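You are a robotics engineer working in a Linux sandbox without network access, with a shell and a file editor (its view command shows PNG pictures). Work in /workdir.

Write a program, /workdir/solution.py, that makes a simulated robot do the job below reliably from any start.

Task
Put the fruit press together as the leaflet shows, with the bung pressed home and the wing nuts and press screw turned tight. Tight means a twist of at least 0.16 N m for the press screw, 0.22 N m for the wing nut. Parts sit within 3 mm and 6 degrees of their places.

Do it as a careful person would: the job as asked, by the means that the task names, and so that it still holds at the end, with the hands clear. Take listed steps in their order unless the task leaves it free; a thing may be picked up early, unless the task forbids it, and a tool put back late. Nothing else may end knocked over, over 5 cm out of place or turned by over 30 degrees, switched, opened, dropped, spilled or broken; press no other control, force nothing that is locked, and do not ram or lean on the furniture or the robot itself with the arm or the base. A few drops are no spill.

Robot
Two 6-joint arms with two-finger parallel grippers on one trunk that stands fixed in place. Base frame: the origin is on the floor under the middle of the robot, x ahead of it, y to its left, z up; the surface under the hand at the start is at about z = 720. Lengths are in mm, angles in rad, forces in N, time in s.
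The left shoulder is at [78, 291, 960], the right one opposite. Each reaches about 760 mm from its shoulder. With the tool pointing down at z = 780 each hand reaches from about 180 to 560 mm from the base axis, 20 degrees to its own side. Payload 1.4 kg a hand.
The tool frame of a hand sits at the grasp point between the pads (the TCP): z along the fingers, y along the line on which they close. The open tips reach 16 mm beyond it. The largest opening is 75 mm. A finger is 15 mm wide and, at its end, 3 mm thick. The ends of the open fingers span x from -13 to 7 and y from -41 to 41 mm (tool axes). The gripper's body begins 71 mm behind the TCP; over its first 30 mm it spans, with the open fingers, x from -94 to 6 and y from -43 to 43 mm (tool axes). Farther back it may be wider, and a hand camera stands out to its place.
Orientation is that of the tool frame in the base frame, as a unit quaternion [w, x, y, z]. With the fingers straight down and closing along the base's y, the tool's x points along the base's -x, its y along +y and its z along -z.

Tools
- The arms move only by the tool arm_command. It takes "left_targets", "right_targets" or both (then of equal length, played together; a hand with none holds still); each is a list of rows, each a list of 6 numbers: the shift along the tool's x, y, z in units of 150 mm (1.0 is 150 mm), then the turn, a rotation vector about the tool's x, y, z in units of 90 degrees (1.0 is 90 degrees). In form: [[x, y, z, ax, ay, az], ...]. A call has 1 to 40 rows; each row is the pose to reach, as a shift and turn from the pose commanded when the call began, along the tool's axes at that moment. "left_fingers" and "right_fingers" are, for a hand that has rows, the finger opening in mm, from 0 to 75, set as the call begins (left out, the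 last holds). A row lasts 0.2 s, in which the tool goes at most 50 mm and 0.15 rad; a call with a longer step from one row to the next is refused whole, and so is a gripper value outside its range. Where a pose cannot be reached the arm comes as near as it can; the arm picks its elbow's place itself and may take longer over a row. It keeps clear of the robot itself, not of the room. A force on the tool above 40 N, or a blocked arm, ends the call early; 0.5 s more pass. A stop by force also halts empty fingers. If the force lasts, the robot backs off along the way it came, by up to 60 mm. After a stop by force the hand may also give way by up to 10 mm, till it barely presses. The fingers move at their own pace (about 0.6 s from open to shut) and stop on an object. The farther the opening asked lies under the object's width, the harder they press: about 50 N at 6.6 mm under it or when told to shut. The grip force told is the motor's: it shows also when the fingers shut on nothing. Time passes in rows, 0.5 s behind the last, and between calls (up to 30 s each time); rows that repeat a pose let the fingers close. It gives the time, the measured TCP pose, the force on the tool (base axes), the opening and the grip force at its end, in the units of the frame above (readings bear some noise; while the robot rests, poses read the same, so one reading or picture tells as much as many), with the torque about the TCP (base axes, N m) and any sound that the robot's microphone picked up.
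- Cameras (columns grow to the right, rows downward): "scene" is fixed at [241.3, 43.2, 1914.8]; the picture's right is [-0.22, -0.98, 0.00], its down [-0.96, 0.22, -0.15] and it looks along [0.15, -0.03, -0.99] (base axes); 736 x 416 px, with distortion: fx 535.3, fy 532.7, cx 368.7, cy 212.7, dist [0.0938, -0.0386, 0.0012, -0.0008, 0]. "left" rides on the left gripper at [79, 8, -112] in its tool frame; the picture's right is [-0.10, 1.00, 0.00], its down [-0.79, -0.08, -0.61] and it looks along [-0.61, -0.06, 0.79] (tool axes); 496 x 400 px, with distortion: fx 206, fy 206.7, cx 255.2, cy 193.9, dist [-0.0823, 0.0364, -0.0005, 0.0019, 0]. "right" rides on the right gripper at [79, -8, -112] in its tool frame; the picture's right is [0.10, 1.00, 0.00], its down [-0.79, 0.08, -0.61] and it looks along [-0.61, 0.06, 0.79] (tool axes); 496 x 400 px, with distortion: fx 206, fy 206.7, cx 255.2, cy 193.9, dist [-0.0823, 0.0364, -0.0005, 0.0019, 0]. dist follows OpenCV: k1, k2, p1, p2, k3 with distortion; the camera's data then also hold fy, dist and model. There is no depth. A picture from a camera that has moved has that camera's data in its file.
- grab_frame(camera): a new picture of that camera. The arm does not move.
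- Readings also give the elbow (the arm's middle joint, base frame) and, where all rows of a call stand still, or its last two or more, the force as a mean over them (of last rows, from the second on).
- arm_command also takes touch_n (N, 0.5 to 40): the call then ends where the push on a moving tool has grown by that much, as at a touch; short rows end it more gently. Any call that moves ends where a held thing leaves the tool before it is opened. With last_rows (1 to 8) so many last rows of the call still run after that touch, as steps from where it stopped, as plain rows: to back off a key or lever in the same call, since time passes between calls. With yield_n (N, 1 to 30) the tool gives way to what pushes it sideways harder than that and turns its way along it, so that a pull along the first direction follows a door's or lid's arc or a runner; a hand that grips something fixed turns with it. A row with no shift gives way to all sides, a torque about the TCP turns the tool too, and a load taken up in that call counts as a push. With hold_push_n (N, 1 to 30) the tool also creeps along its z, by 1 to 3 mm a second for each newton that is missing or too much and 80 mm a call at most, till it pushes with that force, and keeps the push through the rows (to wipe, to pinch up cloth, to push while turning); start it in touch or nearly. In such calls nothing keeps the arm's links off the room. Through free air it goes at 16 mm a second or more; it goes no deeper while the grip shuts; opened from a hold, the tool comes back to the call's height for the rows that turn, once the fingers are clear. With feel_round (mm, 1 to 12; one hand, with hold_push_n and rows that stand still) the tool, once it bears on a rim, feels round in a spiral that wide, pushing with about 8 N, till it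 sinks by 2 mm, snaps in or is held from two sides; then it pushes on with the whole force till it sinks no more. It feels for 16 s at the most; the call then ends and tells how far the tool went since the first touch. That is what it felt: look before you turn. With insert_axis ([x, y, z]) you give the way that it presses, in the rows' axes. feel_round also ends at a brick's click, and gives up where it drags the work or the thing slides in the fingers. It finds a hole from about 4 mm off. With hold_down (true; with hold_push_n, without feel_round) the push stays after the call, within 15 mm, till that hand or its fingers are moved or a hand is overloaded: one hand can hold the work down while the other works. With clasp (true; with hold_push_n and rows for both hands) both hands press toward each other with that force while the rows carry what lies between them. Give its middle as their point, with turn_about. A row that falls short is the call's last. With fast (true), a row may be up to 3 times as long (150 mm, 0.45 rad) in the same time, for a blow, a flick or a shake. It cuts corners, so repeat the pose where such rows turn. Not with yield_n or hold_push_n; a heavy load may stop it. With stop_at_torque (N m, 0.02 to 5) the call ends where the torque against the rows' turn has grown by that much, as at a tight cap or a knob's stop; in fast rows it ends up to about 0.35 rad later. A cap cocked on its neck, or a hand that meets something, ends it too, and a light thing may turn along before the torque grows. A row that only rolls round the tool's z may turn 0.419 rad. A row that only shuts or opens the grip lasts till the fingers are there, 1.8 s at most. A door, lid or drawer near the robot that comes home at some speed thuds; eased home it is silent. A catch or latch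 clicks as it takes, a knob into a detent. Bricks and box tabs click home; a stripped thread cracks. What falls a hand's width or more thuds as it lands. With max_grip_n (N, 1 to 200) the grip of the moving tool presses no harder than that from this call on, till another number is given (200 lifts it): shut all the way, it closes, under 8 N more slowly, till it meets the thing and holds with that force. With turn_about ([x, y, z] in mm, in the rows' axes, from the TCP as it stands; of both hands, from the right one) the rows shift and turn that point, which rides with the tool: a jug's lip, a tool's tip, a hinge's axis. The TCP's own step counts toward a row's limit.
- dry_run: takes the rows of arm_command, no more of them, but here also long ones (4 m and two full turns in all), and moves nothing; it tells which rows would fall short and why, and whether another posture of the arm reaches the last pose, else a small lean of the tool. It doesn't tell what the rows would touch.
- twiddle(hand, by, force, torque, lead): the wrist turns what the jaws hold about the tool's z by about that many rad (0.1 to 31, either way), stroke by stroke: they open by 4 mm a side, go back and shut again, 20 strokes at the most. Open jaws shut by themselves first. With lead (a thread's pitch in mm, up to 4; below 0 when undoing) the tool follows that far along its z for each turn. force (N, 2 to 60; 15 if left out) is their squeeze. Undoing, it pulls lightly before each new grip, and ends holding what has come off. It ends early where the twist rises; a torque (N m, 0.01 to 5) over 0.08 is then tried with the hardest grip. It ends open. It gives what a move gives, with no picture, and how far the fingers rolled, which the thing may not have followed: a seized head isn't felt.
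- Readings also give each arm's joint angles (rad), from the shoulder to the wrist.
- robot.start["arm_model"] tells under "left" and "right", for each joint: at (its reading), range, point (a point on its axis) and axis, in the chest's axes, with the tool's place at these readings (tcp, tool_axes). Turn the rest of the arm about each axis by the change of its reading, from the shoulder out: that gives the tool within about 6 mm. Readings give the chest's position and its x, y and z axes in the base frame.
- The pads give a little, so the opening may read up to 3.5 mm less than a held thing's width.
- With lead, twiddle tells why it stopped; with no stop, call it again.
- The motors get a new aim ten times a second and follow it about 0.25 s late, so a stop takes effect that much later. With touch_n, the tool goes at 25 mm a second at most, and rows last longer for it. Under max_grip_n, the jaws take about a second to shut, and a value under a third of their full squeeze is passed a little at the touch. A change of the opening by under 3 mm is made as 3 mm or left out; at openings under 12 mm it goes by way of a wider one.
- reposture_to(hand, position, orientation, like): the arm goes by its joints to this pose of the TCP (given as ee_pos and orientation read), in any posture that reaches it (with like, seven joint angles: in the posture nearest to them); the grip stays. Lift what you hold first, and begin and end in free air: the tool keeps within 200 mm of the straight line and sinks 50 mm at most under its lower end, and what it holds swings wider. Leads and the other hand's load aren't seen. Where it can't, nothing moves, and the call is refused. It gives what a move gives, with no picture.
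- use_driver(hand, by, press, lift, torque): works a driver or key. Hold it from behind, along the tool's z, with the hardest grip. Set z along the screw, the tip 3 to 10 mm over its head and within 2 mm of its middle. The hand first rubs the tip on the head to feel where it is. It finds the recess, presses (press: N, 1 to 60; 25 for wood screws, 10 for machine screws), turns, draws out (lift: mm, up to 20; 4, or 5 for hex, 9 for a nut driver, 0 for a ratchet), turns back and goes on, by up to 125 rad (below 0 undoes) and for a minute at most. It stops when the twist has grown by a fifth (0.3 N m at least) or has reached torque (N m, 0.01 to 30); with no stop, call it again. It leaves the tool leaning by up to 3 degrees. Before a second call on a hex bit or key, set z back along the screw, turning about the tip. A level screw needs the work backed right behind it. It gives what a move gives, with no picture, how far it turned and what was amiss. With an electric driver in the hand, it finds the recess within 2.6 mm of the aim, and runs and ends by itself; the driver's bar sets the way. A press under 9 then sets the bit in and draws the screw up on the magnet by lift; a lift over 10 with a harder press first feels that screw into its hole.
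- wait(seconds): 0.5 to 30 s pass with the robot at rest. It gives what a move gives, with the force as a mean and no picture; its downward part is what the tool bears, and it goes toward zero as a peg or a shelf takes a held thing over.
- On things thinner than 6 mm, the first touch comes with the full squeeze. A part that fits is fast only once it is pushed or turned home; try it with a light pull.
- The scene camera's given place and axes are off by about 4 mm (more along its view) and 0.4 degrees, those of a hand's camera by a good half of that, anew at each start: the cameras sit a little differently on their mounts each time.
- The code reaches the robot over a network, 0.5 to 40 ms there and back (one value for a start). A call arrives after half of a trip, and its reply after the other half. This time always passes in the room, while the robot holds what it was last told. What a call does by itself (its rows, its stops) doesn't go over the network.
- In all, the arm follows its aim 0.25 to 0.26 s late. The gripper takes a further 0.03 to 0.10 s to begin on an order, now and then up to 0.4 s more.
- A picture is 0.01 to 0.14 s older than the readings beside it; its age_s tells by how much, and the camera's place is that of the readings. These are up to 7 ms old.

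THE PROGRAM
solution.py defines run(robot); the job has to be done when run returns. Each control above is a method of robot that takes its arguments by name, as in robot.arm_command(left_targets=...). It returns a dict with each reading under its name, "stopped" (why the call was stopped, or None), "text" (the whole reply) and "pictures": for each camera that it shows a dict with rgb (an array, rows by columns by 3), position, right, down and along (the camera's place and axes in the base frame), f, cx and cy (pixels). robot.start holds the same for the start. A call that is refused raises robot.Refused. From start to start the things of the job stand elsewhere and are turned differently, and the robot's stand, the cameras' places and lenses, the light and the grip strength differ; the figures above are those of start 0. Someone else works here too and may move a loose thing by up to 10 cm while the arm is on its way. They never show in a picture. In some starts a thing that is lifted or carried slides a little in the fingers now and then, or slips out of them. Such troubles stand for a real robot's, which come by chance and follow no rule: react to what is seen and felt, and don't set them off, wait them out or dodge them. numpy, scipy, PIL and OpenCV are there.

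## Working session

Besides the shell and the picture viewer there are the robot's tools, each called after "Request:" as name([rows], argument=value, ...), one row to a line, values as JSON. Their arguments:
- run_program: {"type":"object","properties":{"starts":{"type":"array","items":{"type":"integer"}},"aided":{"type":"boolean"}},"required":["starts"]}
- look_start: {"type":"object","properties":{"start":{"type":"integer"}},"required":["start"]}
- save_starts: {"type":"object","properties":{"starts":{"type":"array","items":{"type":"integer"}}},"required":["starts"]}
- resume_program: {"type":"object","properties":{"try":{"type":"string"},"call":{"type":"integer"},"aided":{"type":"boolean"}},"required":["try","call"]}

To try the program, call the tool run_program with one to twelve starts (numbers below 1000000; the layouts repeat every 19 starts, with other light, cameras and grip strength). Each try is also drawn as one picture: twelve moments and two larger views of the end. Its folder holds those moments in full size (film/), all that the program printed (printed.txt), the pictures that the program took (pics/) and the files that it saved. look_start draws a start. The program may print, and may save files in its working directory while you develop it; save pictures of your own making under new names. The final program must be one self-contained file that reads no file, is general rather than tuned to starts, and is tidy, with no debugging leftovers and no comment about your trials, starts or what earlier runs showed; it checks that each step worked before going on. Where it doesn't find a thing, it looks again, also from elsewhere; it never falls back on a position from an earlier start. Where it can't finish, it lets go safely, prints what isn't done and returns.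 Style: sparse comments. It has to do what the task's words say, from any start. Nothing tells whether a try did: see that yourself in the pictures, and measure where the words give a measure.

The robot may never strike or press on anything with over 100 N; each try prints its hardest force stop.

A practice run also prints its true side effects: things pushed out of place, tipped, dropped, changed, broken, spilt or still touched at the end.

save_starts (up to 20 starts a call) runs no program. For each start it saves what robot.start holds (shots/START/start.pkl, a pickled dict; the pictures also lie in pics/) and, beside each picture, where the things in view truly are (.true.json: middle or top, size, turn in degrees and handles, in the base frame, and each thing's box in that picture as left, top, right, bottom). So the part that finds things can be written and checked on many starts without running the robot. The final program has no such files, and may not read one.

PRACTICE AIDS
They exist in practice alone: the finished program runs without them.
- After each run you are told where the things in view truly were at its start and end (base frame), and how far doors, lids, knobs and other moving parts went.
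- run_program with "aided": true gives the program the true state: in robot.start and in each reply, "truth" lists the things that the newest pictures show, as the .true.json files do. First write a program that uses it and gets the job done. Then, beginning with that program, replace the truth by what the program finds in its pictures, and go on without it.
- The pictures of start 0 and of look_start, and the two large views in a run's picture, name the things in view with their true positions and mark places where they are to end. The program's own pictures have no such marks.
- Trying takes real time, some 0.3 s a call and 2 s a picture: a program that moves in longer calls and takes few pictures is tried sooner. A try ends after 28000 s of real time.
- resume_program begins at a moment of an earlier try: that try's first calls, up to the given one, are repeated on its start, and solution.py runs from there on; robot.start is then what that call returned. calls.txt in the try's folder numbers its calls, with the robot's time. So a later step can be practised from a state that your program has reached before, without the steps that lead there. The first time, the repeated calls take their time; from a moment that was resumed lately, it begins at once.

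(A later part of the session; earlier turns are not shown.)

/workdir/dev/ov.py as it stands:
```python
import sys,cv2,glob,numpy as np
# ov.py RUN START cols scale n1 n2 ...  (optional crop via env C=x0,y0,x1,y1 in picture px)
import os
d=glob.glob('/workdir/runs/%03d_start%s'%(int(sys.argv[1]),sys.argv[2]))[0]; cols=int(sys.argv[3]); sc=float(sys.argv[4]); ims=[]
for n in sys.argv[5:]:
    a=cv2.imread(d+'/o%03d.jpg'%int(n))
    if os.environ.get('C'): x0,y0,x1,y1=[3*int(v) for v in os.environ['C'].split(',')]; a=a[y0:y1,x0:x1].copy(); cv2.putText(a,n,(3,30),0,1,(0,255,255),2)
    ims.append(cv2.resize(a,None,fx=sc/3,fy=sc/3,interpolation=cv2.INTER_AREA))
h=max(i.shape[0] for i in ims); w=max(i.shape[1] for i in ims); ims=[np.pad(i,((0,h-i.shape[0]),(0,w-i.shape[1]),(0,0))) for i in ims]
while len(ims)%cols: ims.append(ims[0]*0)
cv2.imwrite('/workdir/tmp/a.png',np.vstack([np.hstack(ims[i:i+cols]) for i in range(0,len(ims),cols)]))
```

```bash
cd /workdir; awk -F/ '$1>=500 && $1<=876' runs/067_start56/log.txt | grep -v 'weigh\|alike\| try \|guess\|camera\|wiggle\|FIND stave\[?\]' | cut -c1-200 | head -190
```

```text
515/119 1008 FIND? stave[558.3 102.7 730.0 yaw 49.5 slant 90.0] 0.67
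533/126 1050 FIND? stave[614.6 -195.5 730.0 yaw 110.8 slant 90.0] 0.69
541/129 1070 plan stave 2.91 carries 1 right tilts (hd 75 tilt 35) (hd 75 tilt 35) width 10 to [442.5 -27.4 754.5 yaw -15.1 slant 0.0]
543/130 1074   spot stave[442.1 -27.3 769.4 yaw -15.0 slant 0.3] 0.62 38 0.61
545/131 1076   spot stave[442.0 -27.3 769.4 yaw -15.6 slant 0.6] 0.70 35 0.57
549/131 1082   at grasp [-0.33  0.16 -0.37]
550/131 1083   gap 9.20 10 [ 0.59  0.73 -0.11]
553/132 1087   in hand [ 4.99  0.06  6.31 -0.12  0.4   0.24] 0.22 0.22 43
555/133 1088   in hand [-0.08 -0.29 -0.04  0.37 -0.2  -0.19] 0.19 0.20 41
555/133 1088   off [-1.3   1.68  0.12]
557/133 1091   settled [-0.44  0.14  0.38]
558/133 1093   lower 53.62 [ -0.95   1.11 -53.74] [0.2 0.1 1.6]
559/133 1095   lower 33.74 [ -2.81  -1.87 -51.59] [-0.3 -3.5 12.9]
571/134 1131 PLACED stave[442.5 -27.4 746.4 yaw -15.1 slant 0.4] [ 0.02 -0.03 -0.12  0.3  -0.27 -0.04] 0.21 29
571/134 1131 PLACED stave[442.5 -27.4 817.5 yaw -15.1 slant 0.8] [ 0.02 -0.   71.02 -0.71 -0.34  0.01] 0.47 49
571/134 1131   hits 245.87 263.81
571/134 1131 FAILED the stave is not seated 
579/139 1146 FIND? stave[381.0 30.3 725.1 yaw 55.9 slant 90.0] 0.65
581/140 1150 FIND stave[382.6 33.1 725.1 yaw 55.5 slant 90.0]
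581/140 1150 plan stave 3.34 carries 1 right tilts (hd 75 tilt 14) (hd 75 tilt 15) width 10 to [442.5 -27.4 746.5 yaw -15.1 slant 0.0]
584/141 1159   spot stave[442.5 -27.4 817.5 yaw -15.2 slant 0.7] 0.10 50 0.05
584/141 1159 FAILED the stave is not where it was 
586/143 1159 FIND? stave[407.3 122.3 720.0 yaw 80.5 slant 0.0] 0.39
599/149 1194 FIND? stave[668.7 -197.6 730.0 yaw 101.3 slant 90.0] 0.59
604/151 1206 FIND? stave[441.8 -28.9 818.6 yaw -15.8 slant 0.7] 0.37
606/152 1211 FIND stave[441.8 -28.9 818.6 yaw -15.8 slant 0.7]
606/152 1211 plan stave 3.47 carries 1 left tilts (hd -106 tilt 46) (hd -105 tilt 45) width 10 to [442.5 -27.4 754.5 yaw -15.1 slant 0.0]
608/153 1216   spot stave[441.9 -28.8 818.5 yaw -16.1 slant 1.7] 0.16 55 0.10
608/153 1216 FAILED the stave is not where it was 
610/155 1216 FIND? stave[427.8 67.4 720.0 yaw 107.1 slant 0.0] 0.48
622/161 1242 FIND? stave[373.5 44.1 730.1 yaw 144.6 slant 90.0] 0.61
632/165 1275 FIND? stave[707.9 -193.1 725.0 yaw 11.8 slant 90.0] 0.50
637/167 1288 FIND? stave[414.9 168.8 720.0 yaw 34.3 slant 0.0] 0.49
654/174 1325 FIND? stave[287.6 321.0 730.0 yaw 21.1 slant 90.0] 0.70
657/175 1333 plan stave 5.97 carries 1 left tilts (hd 56 tilt -30) (hd -15 tilt 60) width 20 to [442.5 -27.4 746.5 yaw -15.1 slant 0.0]
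657/175 1333 plan stave 5.40 carries 1 right tilts (hd 56 tilt 50) (hd 165 tilt -40) width 20 to [442.5 -27.4 746.5 yaw 164.9 slant 0.0]
657/175 1333 plan stave 5.40 carries 1 right tilts (hd 56 tilt 50) (hd 165 tilt -40) width 20 to [442.5 -27.4 746.5 yaw 164.9 slant 0.0]
660/176 1342   spot stave[440.3 119.1 725.1 yaw -124.6 slant 90.0] 0.90 30 0.55
662/177 1345   spot stave[436.7 116.1 725.1 yaw -125.0 slant 90.0] 0.70 50 0.14
666/177 1350   at grasp [-0.76 -0.46 -0.95]
667/177 1351   on table [0.75 2.76 5.46] 0.78
669/177 1353   gap 18.80 20 [-0.63  2.89  4.91]
672/178 1361   in hand [-6.53 -0.54  8.89  0.13 -0.22  0.01] 0.69 0.69 22
674/179 1363   in hand [ 0.33 -0.17  0.25 -0.04 -0.18 -0.04] 0.57 0.42 22
674/179 1363   off [-0.4   0.51 -1.29]
674/179 1363   settled [-0.4   0.51 -1.29]
675/179 1366   lower 63.29 [ -0.04   0.13 -62.16] [ 0.8 -0.1  1. ]
676/179 1367   lower 42.16 [ -0.69   2.18 -42.72] [-0.2  0.4  0.7]
677/179 1369   lower 22.72 [ -0.81   1.56 -21.62] [ 0.2 -0.1  0.8]
678/179 1371   lower 1.62 [ -2.5    1.9  -12.79] [-3.8 -2.4  7. ]
690/180 1407 PLACED stave[442.5 -27.4 746.6 yaw 164.9 slant 0.3] [-0.02  0.03  0.03 -0.27 -0.12 -0.01] 0.37 22
690/180 1407 PLACED stave[442.5 -27.4 766.4 yaw 164.8 slant 0.1] [ 0.03  0.01 19.85 -0.04  0.09 -0.11] 0.54 25
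690/180 1407   hits 289.60 295.30
691/180 1410 SAVE 10 staves
691/180 1410 SLOT 104.91
691/180 1410 plan stave 2.93 carries 1 right tilts (hd 90 tilt 35) (hd 15 tilt 35) width 10 to [482.2 12.2 754.5 yaw -75.1 slant 0.0]
693/181 1415   spot stave[544.8 -227.9 725.0 yaw 1.3 slant 0.1] 0.79 37 0.48
695/182 1417   spot stave[543.9 -232.2 724.9 yaw 0.6 slant 0.4] 0.57 39 0.54
700/182 1424   at grasp [-0.28 -0.16 -0.52]
701/182 1425   gap 9.20 10 [ 2.61 -0.27 -1.97]
704/183 1433   in hand [ 1.33  0.05  2.4   0.04 -0.64 -0.06] 0.20 0.20 42
706/184 1435   in hand [ 0.28 -0.27  0.29 -0.21 -0.06  0.17] 0.23 0.23 42
706/184 1435   off [-1.64  1.27 -1.25]
710/184 1440   settled [1.32 1.26 0.71]
711/184 1442   lower 53.29 [ -5.03  -1.76 -62.79] [-0.2  0.7  6.7]
719/184 1474 FAILED the stave doesn't go in 
721/185 1476 FIND? stave[609.6 57.3 720.0 yaw 17.3 slant 0.0] 0.59
732/191 1502 FIND? stave[440.9 -28.2 818.2 yaw -16.4 slant 1.7] 0.65
734/192 1507 FIND stave[440.9 -28.2 818.2 yaw -16.4 slant 1.7]
734/192 1507 plan stave 7.31 carries 2 right tilts (hd -7 tilt 0) (hd 90 tilt 34) width 11.20 to [499.8 -232.2 725.1 yaw 0.3 slant 0.0]
737/193 1518   in hand [-0.41 -1.04 -0.11  0.2   0.08 -0.03] 0.31 0.25 36
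739/194 1521   in hand [-0.08 -0.92  0.01  0.57  0.08 -0.25] 0.52 0.30 30
739/194 1521   off [-3.13 -0.89 -1.8 ]
741/194 1524   settled [-0.25 -0.02 -0.16]
742/194 1526   lower 15.16 [  1.05  -0.74 -15.33] [ 0.9 -1.  -0.1]
743/194 1527   lower -2 [ 1.19 -0.59  1.33] [ 0.8 -0.8  0.8]
747/195 1531 PLACED stave[496.5 -234.6 725.0 yaw -0.1 slant 0.3] [-0.26 -0.08 -0.24 -0.3   0.14 -0.34] 0.66 45
747/195 1531 PLACED stave[496.6 -234.7 745.1 yaw 0.4 slant 0.6] [-0.24 -0.09 19.83  0.33  0.5   0.24] 0.38 43
747/195 1531   hits 85.70 71.69
748/195 1534 plan stave 5.13 carries 1 right tilts (hd 0 tilt 50) (hd 105 tilt 50) width 20 to [482.2 12.2 764.5 yaw 104.9 slant 0.0]
750/196 1538   spot stave[494.9 -237.1 725.3 yaw 0.8 slant 0.0] 0.61 22 0.57
752/197 1540   spot stave[492.7 -236.6 725.0 yaw -1.1 slant 0.4] 0.75 43 0.55
757/197 1547   at grasp [ 0.68 -0.02 -0.12]
758/197 1548   gap 19.20 20 [ 0.48  0.42 -0.28]
761/198 1556   in hand [ 0.24  0.08  0.03 -0.    0.13  0.01] 0.32 0.32 39
763/199 1558   in hand [ 0.78 -1.17  0.04  0.67  0.47 -0.6 ] 0.51 0.51 39
763/199 1558   off [-2.09  2.24 -0.44]
765/199 1561   settled [ 0.12  0.21 -0.94]
766/199 1563   lower 44.94 [  2.45  -1.53 -40.73] [-2.3 -1.5 -0.3]
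767/199 1564   lower 20.73 [  3.21  -1.26 -21.69] [ 0.2 -0.3  1.4]
768/199 1566   lower 1.69 [ 3.54  0.1  -0.68] [0.1 0.5 1.1]
772/200 1570 PLACED stave[482.1 12.1 746.5 yaw 105.0 slant 0.1] [-0.05  0.06 -0.07  0.04  0.09  0.11] 0.72 42
772/200 1570 PLACED stave[482.3 12.1 758.5 yaw 104.9 slant 0.3] [-0.08 -0.12 11.95 -0.2  -0.24  0.02] 0.36 49
772/200 1570   hits 176.33 162.36
773/200 1572 SAVE 11 staves
773/200 1572 SLOT -75.09
773/200 1572 plan stave 5.99 carries 2 right tilts (hd 0 tilt 20) (hd 0 tilt 20) width 20 to [493.0 -362.4 725.3 yaw 0.1 slant 0.0]
775/201 1578   spot stave[544.0 -276.4 725.4 yaw 0.1 slant 0.1] 0.67 45 0.60
777/202 1581   spot stave[541.6 -276.5 725.4 yaw -0.2 slant 0.2] 0.54 43 0.59
780/202 1585   at grasp [-0.57  0.12 -0.23]
781/202 1586   gap 19.20 20 [-0.59 -0.67 -0.69]
784/203 1591   in hand [ 0.25 -0.46  0.08 -0.    0.34 -0.1 ] 0.29 0.29 44
786/204 1594   in hand [ 0.19 -0.22  0.09 -0.05  0.24  0.02] 0.30 0.33 41
786/204 1594   off [-1.56 -0.2  -2.  ]
787/204 1595   settled [-0.84 -0.11 -0.1 ]
788/204 1597   lower 15.10 [ -0.37  -0.84 -22.3 ] [ 0.3  1.  10. ]
790/204 1603   lower -2 [ 1.59 -1.46  0.53] [-0.6  0.1  4.7]
794/205 1607 PLACED stave[497.1 -361.4 725.0 yaw 0.2 slant 0.3] [ 0.04 -0.24 -0.54 -0.32  0.09  0.12] 0.70 43
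794/205 1607 PLACED stave[497.1 -361.1 734.9 yaw 0.0 slant 0.2] [ 0.05  0.01  9.37  0.05  0.21 -0.03] 0.54 46
794/205 1607   hits 128.74 122.72
795/205 1609 plan stave 3.56 carries 1 right tilts (hd -90 tilt 40) (hd 15 tilt 40) width 10 to [511.0 -96.0 754.5 yaw 104.9 slant 0.0]
797/206 1613   spot stave[490.9 -362.5 725.5 yaw -0.2 slant 0.0] 0.48 29 0.47
799/207 1615   spot stave[488.6 -360.3 725.4 yaw -0.6 slant 0.4] 0.72 45 0.64
801/207 1618   at grasp [-0.86 -0.31 -0.14]
802/207 1619   gap 8.80 10 [-0.81  0.62 -1.01]
805/208 1627   in hand [-0.16  0.47  0.42 -0.09 -0.26  0.2 ] 0.26 0.26 39
807/209 1629   in hand [ 0.23 -0.13  0.32  0.07 -0.18  0.04] 0.23 0.28 42
807/209 1629   off [-2.85 -0.26 -1.85]
811/209 1634   settled [ 0.97  0.55 -0.49]
812/209 1636   lower 54.49 [ -6.86  -1.72 -62.66] [-0.8 -0.8  4. ]
817/209 1654   lower 34.21 [  0.35  -1.68 -34.42] [ 0.  -0.1  1.4]
818/209 1656   lower 14.42 [  0.17  -1.56 -15.97] [-1.3  0.6  2. ]
819/209 1657   lower -2 [ 0.29 -1.83  0.44] [0.3 1.4 1.3]
823/210 1661 PLACED stave[511.0 -96.3 746.1 yaw 105.0 slant 0.8] [-0.25  0.01 -0.43  0.73  0.35  0.09] 0.52 35
823/210 1661 PLACED stave[511.0 -96.1 783.6 yaw 104.8 slant 0.5] [-0.02  0.01 37.06 -0.46 -0.19 -0.15] 0.39 34
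823/210 1661   hits 281.19 275.79
824/210 1663 SAVE 12 staves
824/210 1663 SLOT -45.09
824/210 1663 plan stave 5.37 carries 2 right tilts (hd -1 tilt 15) (hd -1 tilt 15) width 20 to [488.8 -360.4 725.6 yaw -0.8 slant 0.0]
826/211 1667   spot stave[537.6 -318.8 725.7 yaw 0.2 slant 0.8] 0.49 45 0.58
828/212 1669   spot stave[540.8 -318.9 725.7 yaw -0.8 slant 0.9] 0.47 45 0.65
833/212 1676   at grasp [ 0.03  0.02 -0.1 ]
834/212 1677   gap 19.20 20 [ 0.05  0.4  -0.41]
837/213 1681   in hand [ 0.87 -0.33  2.88 -0.05  0.55  0.11] 0.30 0.30 43
839/214 1684   in hand [-0.12 -0.71  0.06  1.3  -0.02 -0.31] 0.45 0.31 43
839/214 1684   off [-3.03  2.87 -1.16]
841/215 1686   in hand [-0.12 -1.72  0.48 -0.55  0.05  0.24] 0.66 0.35 41
841/215 1686   off [-0.82  0.91 -0.29]
842/215 1687   settled [ 0.24  0.16 -0.21]
843/215 1689   lower 15.21 [ -0.48   1.63 -14.97] [ 0.6 -0.3  0.3]
844/215 1690   lower -2 [-0.72  0.6   2.08] [ 0.4 -0.2  0.7]
848/216 1694 PLACED stave[496.9 -361.4 725.7 yaw -0.1 slant 0.6] [ 0.08 -0.23 -0.12 -0.55  0.26 -0.03] 0.75 45
848/216 1694 PLACED stave[496.7 -361.2 734.0 yaw -0.1 slant 0.0] [-0.04  0.03  8.24 -0.   -0.01 -0.04] 0.51 45
848/216 1694   hits 115.53 103.77
849/216 1697 plan stave 3.37 carries 1 right tilts (hd -90 tilt 30) (hd 45 tilt 30) width 10 to [536.1 -81.6 754.5 yaw 134.9 slant 0.0]
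851/217 1701   spot stave[490.7 -362.1 725.7 yaw 1.3 slant 0.1] 0.72 43 0.67
853/218 1703   spot stave[489.0 -362.8 725.7 yaw 0.2 slant 0.4] 0.79 45 0.70
854/218 1705   at grasp [0.05 0.61 1.71]
855/218 1706   gap 9.20 10 [-0.35  0.7   1.63]
858/219 1715   in hand [-0.08 -0.43 -0.59 -0.52  0.61  0.36] 0.22 0.22 42
860/220 1717   in hand [ 4.57 -0.02  7.69  0.47 -0.05 -0.38] 0.32 0.23 35
861/220 1719   off [0.88 4.51 0.05]
863/221 1720   in hand [ 0.14  0.22 -0.06  0.11  0.02 -0.01] 0.30 0.33 42
863/221 1720   off [-0.87 -0.12 -2.6 ]
866/221 1724   settled [ 0.68  0.54 -0.52]
867/221 1725   lower 54.52 [  0.28   0.73 -53.04] [0.1 0.4 1.7]
868/221 1727   lower 33.04 [  1.35  -1.73 -30.32] [0.8 0.9 0.8]
869/221 1729   lower 10.32 [  1.62  -1.01 -10.51] [-0.2  0.8  1.7]
870/221 1730   lower -2 [ 1.88 -0.55  1.7 ] [-0.8  0.6  1. ]
874/222 1734 PLACED stave[536.2 -81.7 745.8 yaw 134.8 slant 0.5] [-0.1   0.04 -0.71  0.45  0.24 -0.15] 0.55 29
874/222 1734 PLACED stave[536.2 -81.6 751.8 yaw 134.7 slant 0.2] [-0.1  -0.02  5.25 -0.01  0.17 -0.18] 0.45 29
874/222 1734   hits 326.55 323.30
875/222 1736 SAVE 13 staves
875/222 1736 FAILED  CRASH Traceback (most recent call last):
875/222 1736 FAILED  CRASH Traceback (most recent call last):
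875/222 1736 FAILED  CRASH Traceback (most recent call last):
875/222 1736 FAILED  CRASH Traceback (most recent call last):
875/222 1736 FAILED  CRASH Traceback (most recent call last):
875/222 1736 FAILED  CRASH Traceback (most recent call last):
875/222 1736 FAILED  CRASH Traceback (most recent call last):
875/222 1736 FAILED  CRASH Traceback (most recent call last):
875/222 1736 FAILED  CRASH Traceback (most recent call last):
875/222 1736 FAILED  CRASH Traceback (most recent call last):
875/222 1736 FAILED  CRASH Traceback (most recent call last):
875/222 1736 FAILED  CRASH Traceback (most recent call last):
875/222 1736 FAILED  CRASH Traceback (most recent call last):
875/222 1736 FAILED  CRASH Traceback (most recent call last):
875/222 1736 FAILED  CRASH Traceback (most recent call last):
875/222 1736 FAILED  CRASH Traceback (most recent call last):
875/222 1736 FAILED  CRASH Traceback (most recent call last):
875/222 1736 FAILED  CRASH Traceback (most recent call last):
875/222 1736 FAILED  CRASH Traceback (most recent call last):
875/222 1736 FAILED  CRASH Traceback (most recent call last):
875/222 1736 CRASH Traceback (most recent call last):
```

```bash
cd /workdir/dev; python3 ov.py 067 56 3 1.0 71 72 73 74 106 107 && echo ok
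```

```text
ok
```

```bash
cd /workdir; cat src/g_job.py
```

```text
# ---------------------------------------------------------------- looking and moving

# Tool place, heading and tilt of the left hand's first looks; the right hand's are their mirror image.
SURVEY = (((340, 400, 1000), 0, 0), ((470, 330, 1010), -25, 22), ((340, 150, 1000), 20, 0),
          ((420, 60, 1010), -15, 28), ((330, 60, 990), -75, 5))
PARK = ((230, 520, 1010), 10, 5)


class Hands:
    def __init__(self, robot):
        self.robot = robot
        self.left, self.right = self.arms = [Arm(robot, side) for side in ("left", "right")]
        self.left.other, self.right.other = self.right, self.left
        self.scene = Mount(robot.start["pictures"]["scene"])
        self.room = room = Room(self.arms)
        self.planner, self.trying, self.waiting = Planner(room), None, []
        self.base, self.rack, self.cage, self.beam, self.ram, self.strainer, self.block, self.bung, self.leaflet = (
            room.add(make()) for make in
            (make_base, make_rack, make_cage, make_beam, make_ram, make_strainer, make_block, make_bung, make_leaflet))
        stave, nut = make_stave(), make_nut()
        self.staves = [room.add(stave, pocket, self.rack) for pocket in POCKETS]
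        self.nuts = [room.add(nut), room.add(nut)]
        self.screw = room.add(make_screw(), pose(rz(90), (0, 0, 4)), self.block)

    def view(self, picture, arm=None):
        mount = arm or self.scene
        q = arm and arm.chain.ik(camera_pose(picture) @ inv(arm.lens)) - TRAIL * arm.slack
        balls = np.vstack([other.balls(other.q, other.gap) for other in self.arms])
        eye = arm.pose @ arm.lens @ nudge(arm.errors[11:]) if arm else mount.camera(q, mount.errors)
        balls = np.c_[carry(inv(eye), balls[:, :3]), balls[:, 3] + (1.5 if arm else 8)]
        return View(picture, mount, q, balls[np.linalg.norm(balls[:, :3], axis=1) > balls[:, 3] + 25])

    def snap(self, arm=None):
        name = arm.side if arm else "scene"
        return self.view(self.robot.grab_frame(camera=name)["pictures"][name], arm)

    def look(self, arm, at=None):
        """A picture by the hand's camera. Laid over the press and the thing, it corrects the hand's place."""
        room, view = self.room, self.snap(arm)
        if at is None:
            return view
        given, place, before, results = view.pose, at.local, at.pose, []
        seated = at.rides(self.base)
        loose = spread(0.7, 0.7, 0.2, az=0.6) if seated else spread(2, 2, 0.2, az=150 / at.part.size)
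        movers = {} if at is self.base else {at: loose}
        press = room.family(self.base)
        shown = list(dict.fromkeys(press + room.family(at)))
        for coarse in (False, True):
            view.pose, at.local = given, place
            if coarse and seated:
                room.swivel(view, shown, 1.5)
            elif coarse:
                room.choose([view], at, pose(p=grid(span(5, 1), span(5, 1), span(2, 1))) @ before, 1.0)
                level = shift(z=before[2, 3] - at.pose[2, 3])
                view.pose = level @ view.pose
                at.put(level @ at.pose, at.holder)
            room.adjust([view], movers, press, reaches=(3.5, 2.5, 1.5))
            results.append((np.prod(room.agreement([view], *shown)), view.pose, at.local))
        _, view.pose, at.local = max(results, key=lambda result: result[0])
        if seated:
            view.pose, at.local = before @ inv(at.pose) @ view.pose, place
        arm.correction = view.pose @ inv(given) @ arm.correction
        dbg("  camera", (arm.pose - inv(arm.correction) @ arm.pose)[:3, 3], np.degrees(angle_axis(arm.correction[:3, :3])), results[0][0], results[1][0], movers and at)
        return view

    def posture(self, arm, place, yaw, tilt):
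        return arm.chain.ik(pose(pointing(arm.sign * yaw, tilt), np.multiply(place, [1, arm.sign, 1])))

    def park(self, arm):
        q = self.posture(arm, *PARK)
        if np.abs(arm.q - q).max() > 0.1:
            arm.sweep(self.planner.route(arm, q, arm.gap))

    def travel(self, arm, q, fingers=None):
        if arm.margin(q) < -0.05:
            raise Failed("the place is out of reach")
        self.park(arm.other)
        arm.correction = np.eye(4)
        arm.sweep(self.planner.route(arm, q, max(arm.gap, fingers or 0)), fingers=fingers, rest=2)

    def tour(self, arm, lean):
        """Pictures of the whole table by the hand's camera."""
        shots = []
        for place, yaw, tilt in SURVEY:
            arm.sweep([self.posture(arm, place, yaw + lean, tilt + abs(lean) / 2)], fingers=75, rest=2)
            shots.append(self.snap(arm))
        arm.tone = np.median([view.table_tone() for view in shots], 0) - 0.1
        arm.sweep([self.posture(arm, (380, 300, 1030), 0, 15), self.posture(arm, *PARK)])
        return shots

    def survey(self):
        """Finds all things, and with them the errors of the arms and cameras."""
        room = self.room
        views = [self.view(self.robot.start["pictures"]["scene"])]
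        for arm in self.arms:
            arm.sweep([self.posture(arm, *PARK)])
        views.append(self.snap())
        self.scene.tone = views[-1].table_tone()
        large = [self.base, self.rack, self.cage, self.beam, self.ram, self.strainer, self.block]
        for lean in (0, 20, -20):
            shots = {arm: self.tour(arm, lean) for arm in self.arms}
            for least in (0.42, 0.42, 0.36, 0.3):
                for thing in large:
                    if not thing.found:
                        room.search(views, thing, least=least)
                for arm in self.arms:
                    views += self.align(arm, shots[arm], views, [thing for thing in large if thing.found])
                if all(thing.found for thing in large) and (least < 0.4 or not any(shots.values())):
                    break
            if self.base.found and all(arm.aligned for arm in self.arms):
                break
        else:
            raise Failed("the press was not found")
        x, y, yaw = grid(span(7, 1.2), span(7, 1.2), span(3, 1)).T
        room.choose(views, self.base, self.base.pose @ pose(rz(yaw), np.c_[x, y, 0 * x]), 1.0)
        room.area = WORK_AREA[:2] + around(self.base.middle, 510)[2:]
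        self.find_leaflet(views)
        for thing in large:
            if thing is not self.base and not (thing.found and room.search(views, thing, around(thing.middle, 75))):
                room.search(views, thing)
        room.adjust(views, {thing: spread(5, 5, 0.3, az=2) for thing in large if thing.found}, reaches=(4, 3, 3, 2, 2, 1.5), learn=True)
        sides = [self.base.pose @ pose(rz(yaw)) for yaw in (0, 180)]
        self.base.put(min(sides, key=lambda M: room.shade(views, carry(M, [DRAIN, 0, FLOOR - 2]))))
        for thing in (*self.nuts, self.bung):
            room.search(views, thing, least=0.33)
        dbg("SURVEY", self)
        with contextlib.suppress(Failed):
            self.find(views)

    def find_leaflet(self, views):
        middle = self.base.pose[:2, 3] + [190, 150]
        self.leaflet.put(on_table(*middle))
        for half, step, blur in (((130, 260, 18), (14, 14, 4.5), 3.0), ((14, 14, 4), (3, 3, 1), 1.0)):
            x, y, yaw = grid(*map(span, half, step)).T
            poses = self.leaflet.pose @ pose(rz(yaw), np.c_[x, y, 0 * x])
            self.room.choose(self.room.best_views(views, carry(self.leaflet.pose, [50, 0, 110]), 20, 2) + views[1:2],
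                             self.leaflet, poses, blur)
        self.room.adjust(views, {self.leaflet: spread(5, 5, az=2)})
        dbg("leaflet", self.leaflet, self.room.agreement(views, self.leaflet))

    def align(self, arm, shots, views, things):
        """Takes from shots those that can be laid over the things, and returns them."""
        room, good, merits = self.room, [], {}
        marks = [member for thing in things for member in room.family(thing)]
        for view in sorted(shots, key=lambda view: -len(room.outline(view, marks)[0])):
            guide = good or [other for other in views if other.mount is arm]
            errors, doubt = arm.errors, arm.doubt
            if guide:
                room.adjust(guide, {}, marks, reaches=(1.5,), learn=True)
            view.pose = arm.camera(view.q, arm.errors)
            arm.errors, arm.doubt = errors, doubt
            room.swivel(view, marks, 3.5 if guide else 8.0)
            room.adjust([view], {}, marks, reaches=(5, 4, 3, 2))
            fits, counts = np.transpose([room.agreement([view], thing) for thing in things])
            merits[view] = fits @ counts / (counts.sum() + 30)
            dbg("  align", arm.side, merits[view], fits, counts)
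            good = [other for other in merits if merits[other] > max(0.42, 0.8 * max(merits.values()))]
        shots[:] = [view for view in shots if view not in good]
        arm.aligned |= bool(good)
        if arm.aligned:
            room.adjust(views + good, {thing: spread(5, 5, 0.3, az=2) for thing in things}, marks)
        return good

    def vantage(self, point, distances, apart_from=None, arms=None):
        """Takes a hand to where its camera sees the point well, and returns that arm."""
        options, probes = [], point + np.r_[at_height(ngon(12, 5), 3), [6 * UP]]
        things = [thing for thing in self.room.known() if np.linalg.norm(thing.middle - point) > 5]
        yaw, tilt, distance = grid(np.arange(-160, 161, 20), np.arange(-45, 46, 10), distances).T
        for arm in arms or self.arms:
            tools = pose(pointing(yaw, tilt), point) @ pose(p=-arm.lens[:3, 3] - np.outer(distance, [-0.25, 0, 0.97]))
            stack = arm.solve(tools, exact=False)
            cost = distance / 60 + np.abs(tilt + 10) / 30 + 0.2 * np.abs(stack - arm.q).sum(1)
            usable = arm.margin(stack) > 0.22
            options += [(price, arm, q, eye) for price, q, eye in zip(cost[usable], stack[usable], carry(tools[usable], [arm.lens[:3, 3]])[:, 0])]
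        options = [(price + 1.5 * self.room.hidden(eye, probes, things).sum(), arm, q) for price, arm, q, eye in options
                   if apart_from is None or np.linalg.norm(eye - apart_from) > 80]
        for price, arm, q in sorted(options, key=lambda option: option[0]):
            if price < 11 and self.planner.clearance(arm, q, arm.gap) > 20:
                self.travel(arm, q)
                return arm
        return None

    def lost(self):
        """The things without a place that have not been looked for since."""
        return [thing for thing in self.room.things if thing.local is None and not thing.sought]

    def need(self, thing):
        if not thing.found:
            raise Failed(f"the {thing.part.name} was not found")

    def find(self, earlier=()):
        """Looks for the things without a place, from one side after another. Doubtful finds are the last resort."""
        refuted, doubtful = [], []
        for view in self.lookouts(earlier) if self.lost() else ():
            for thing in self.lost():
                if self.discover(view, thing, refuted):
                    place, merit = thing.middle, self.room.merit([view], thing)
                    dbg("FIND?", thing, merit)
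                    borne_out = self.confirm(view, thing)
                    if borne_out is None and place[0] > WORK_AREA[0]:
                        doubtful.append((merit, thing, thing.local, thing.holder))
                    if not borne_out:
                        refuted.append(place)
                        thing.local = thing.holder = None
                dbg("FIND", thing)
            dbg_view(self.room, view)
            if not self.lost():
                return
        for _, thing, local, holder in sorted(doubtful, key=lambda find: -find[0]):
            if thing.local is None:
                thing.local, thing.holder = local, holder
        for thing in self.lost():
            thing.sought = True

    def discover(self, view, thing, refuted):
        """Looks for a thing in a picture: in its last place, close by, anywhere on the table, and on other things."""
        room = self.room
        if thing.last_seen is None:
            return room.search([view], thing, WORK_AREA, TABLE, 0.45, refuted)
        thing.local, thing.holder = thing.last_place
        if thing.found and any(np.linalg.norm(thing.middle - place) < 5 for place in refuted):
            thing.local = thing.holder = None
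        if thing.found and thing.holder:
            if thing.part.pitch:
                room.choose([view], thing, thing.pose @ pose(rz(np.arange(0, 180, 5))), 1.0)
            room.adjust([view], {thing: spread(2, 2, 1, az=2)})
            if thing.part.broad and room.agreement([view], thing)[1] > 70:
                room.grope([view], thing)
            if room.evidence(view, thing, 0) > 0.55:
                return True
            thing.local = thing.holder = None
        if any(room.search([view], thing, area, TABLE, least, refuted)
               for area, least in ((around(thing.last_seen, 140), 0.36), (WORK_AREA, 0.45))):
            return True
        if not thing.part.slim:
            return room.search([view], thing, around(thing.last_seen, 140), TABLE + 18, 0.5, refuted, askew=True)
        ledges = [(self.base, FLOOR, 85), (self.rack, 29, 85), (self.beam, 15.5, 115)]
        for ledge, height, half in ledges[:3 if thing.part.small else 1]:
            if ledge.found and ledge is not thing:
                level = ledge.pose[2, 3] + height
                if room.search([view], thing, around(ledge.middle, half), level, 0.45, refuted):
                    if room.room_at(np.r_[thing.middle[:2], level - 3], [ledge]) < 0:
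                        return True
                    thing.local = None
        return False

    def confirm(self, view, thing):
        """Tells whether a second, closer look bears out a thing that was found; None if there can be no such look."""
        arm = self.vantage(thing.middle, np.array([140, 190, 250, 310]) + thing.part.size, view.eye)
        if arm is None:
            return None
        view = self.look(arm, thing.holder)
        dbg_view(self.room, view)
        if thing.holder:
            return self.room.evidence(view, thing) > 0.4
        return self.room.reconsider(view, thing, 0.33)

    def lookouts(self, earlier):
        """Pictures from where the hands are, from above, and then of what is still unseen of the table."""
        room, (x0, x1, y0, y1) = self.room, self.room.area
        cells = at_height(grid(np.arange(x0 + 40, x1, 15), np.arange(y0 + 30, y1, 15)), TABLE + 10)
        cells[np.linalg.norm((cells - self.base.middle)[:, :2], axis=1) < 90, 2] += FLOOR
        cells = cells[room.clearance(np.c_[cells, 0 * cells[:, 0]][:, None], room.known(), floor=False) > 6]
        wanted = np.ones(len(cells))
        for thing in self.lost():
            if thing.last_seen is not None:
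                wanted += 30 * np.exp(-(np.linalg.norm((cells - thing.last_seen)[:, :2], axis=1) / 130) ** 4)
        near = np.linalg.norm(cells[:, None] - cells, axis=2) < 60

        def seen(view):
            wanted[(np.linalg.norm(cells - view.eye, axis=1) < 480) & ~room.covered(view, cells)] *= 0.25
            return view

        for view in earlier:
            seen(view)
        for arm in [] if earlier else sorted(self.arms, key=lambda arm: arm.pose[2, 3]) + [None]:
            yield self.look(arm)
        for _ in range(16):
            centre = np.argmax(wanted * (near @ wanted))
            wanted[centre] = 0
            arm = self.vantage(cells[centre], (200, 260, 330))
            if arm:
                yield seen(self.look(arm))
            else:
                wanted[near[centre]] *= 0.5
```

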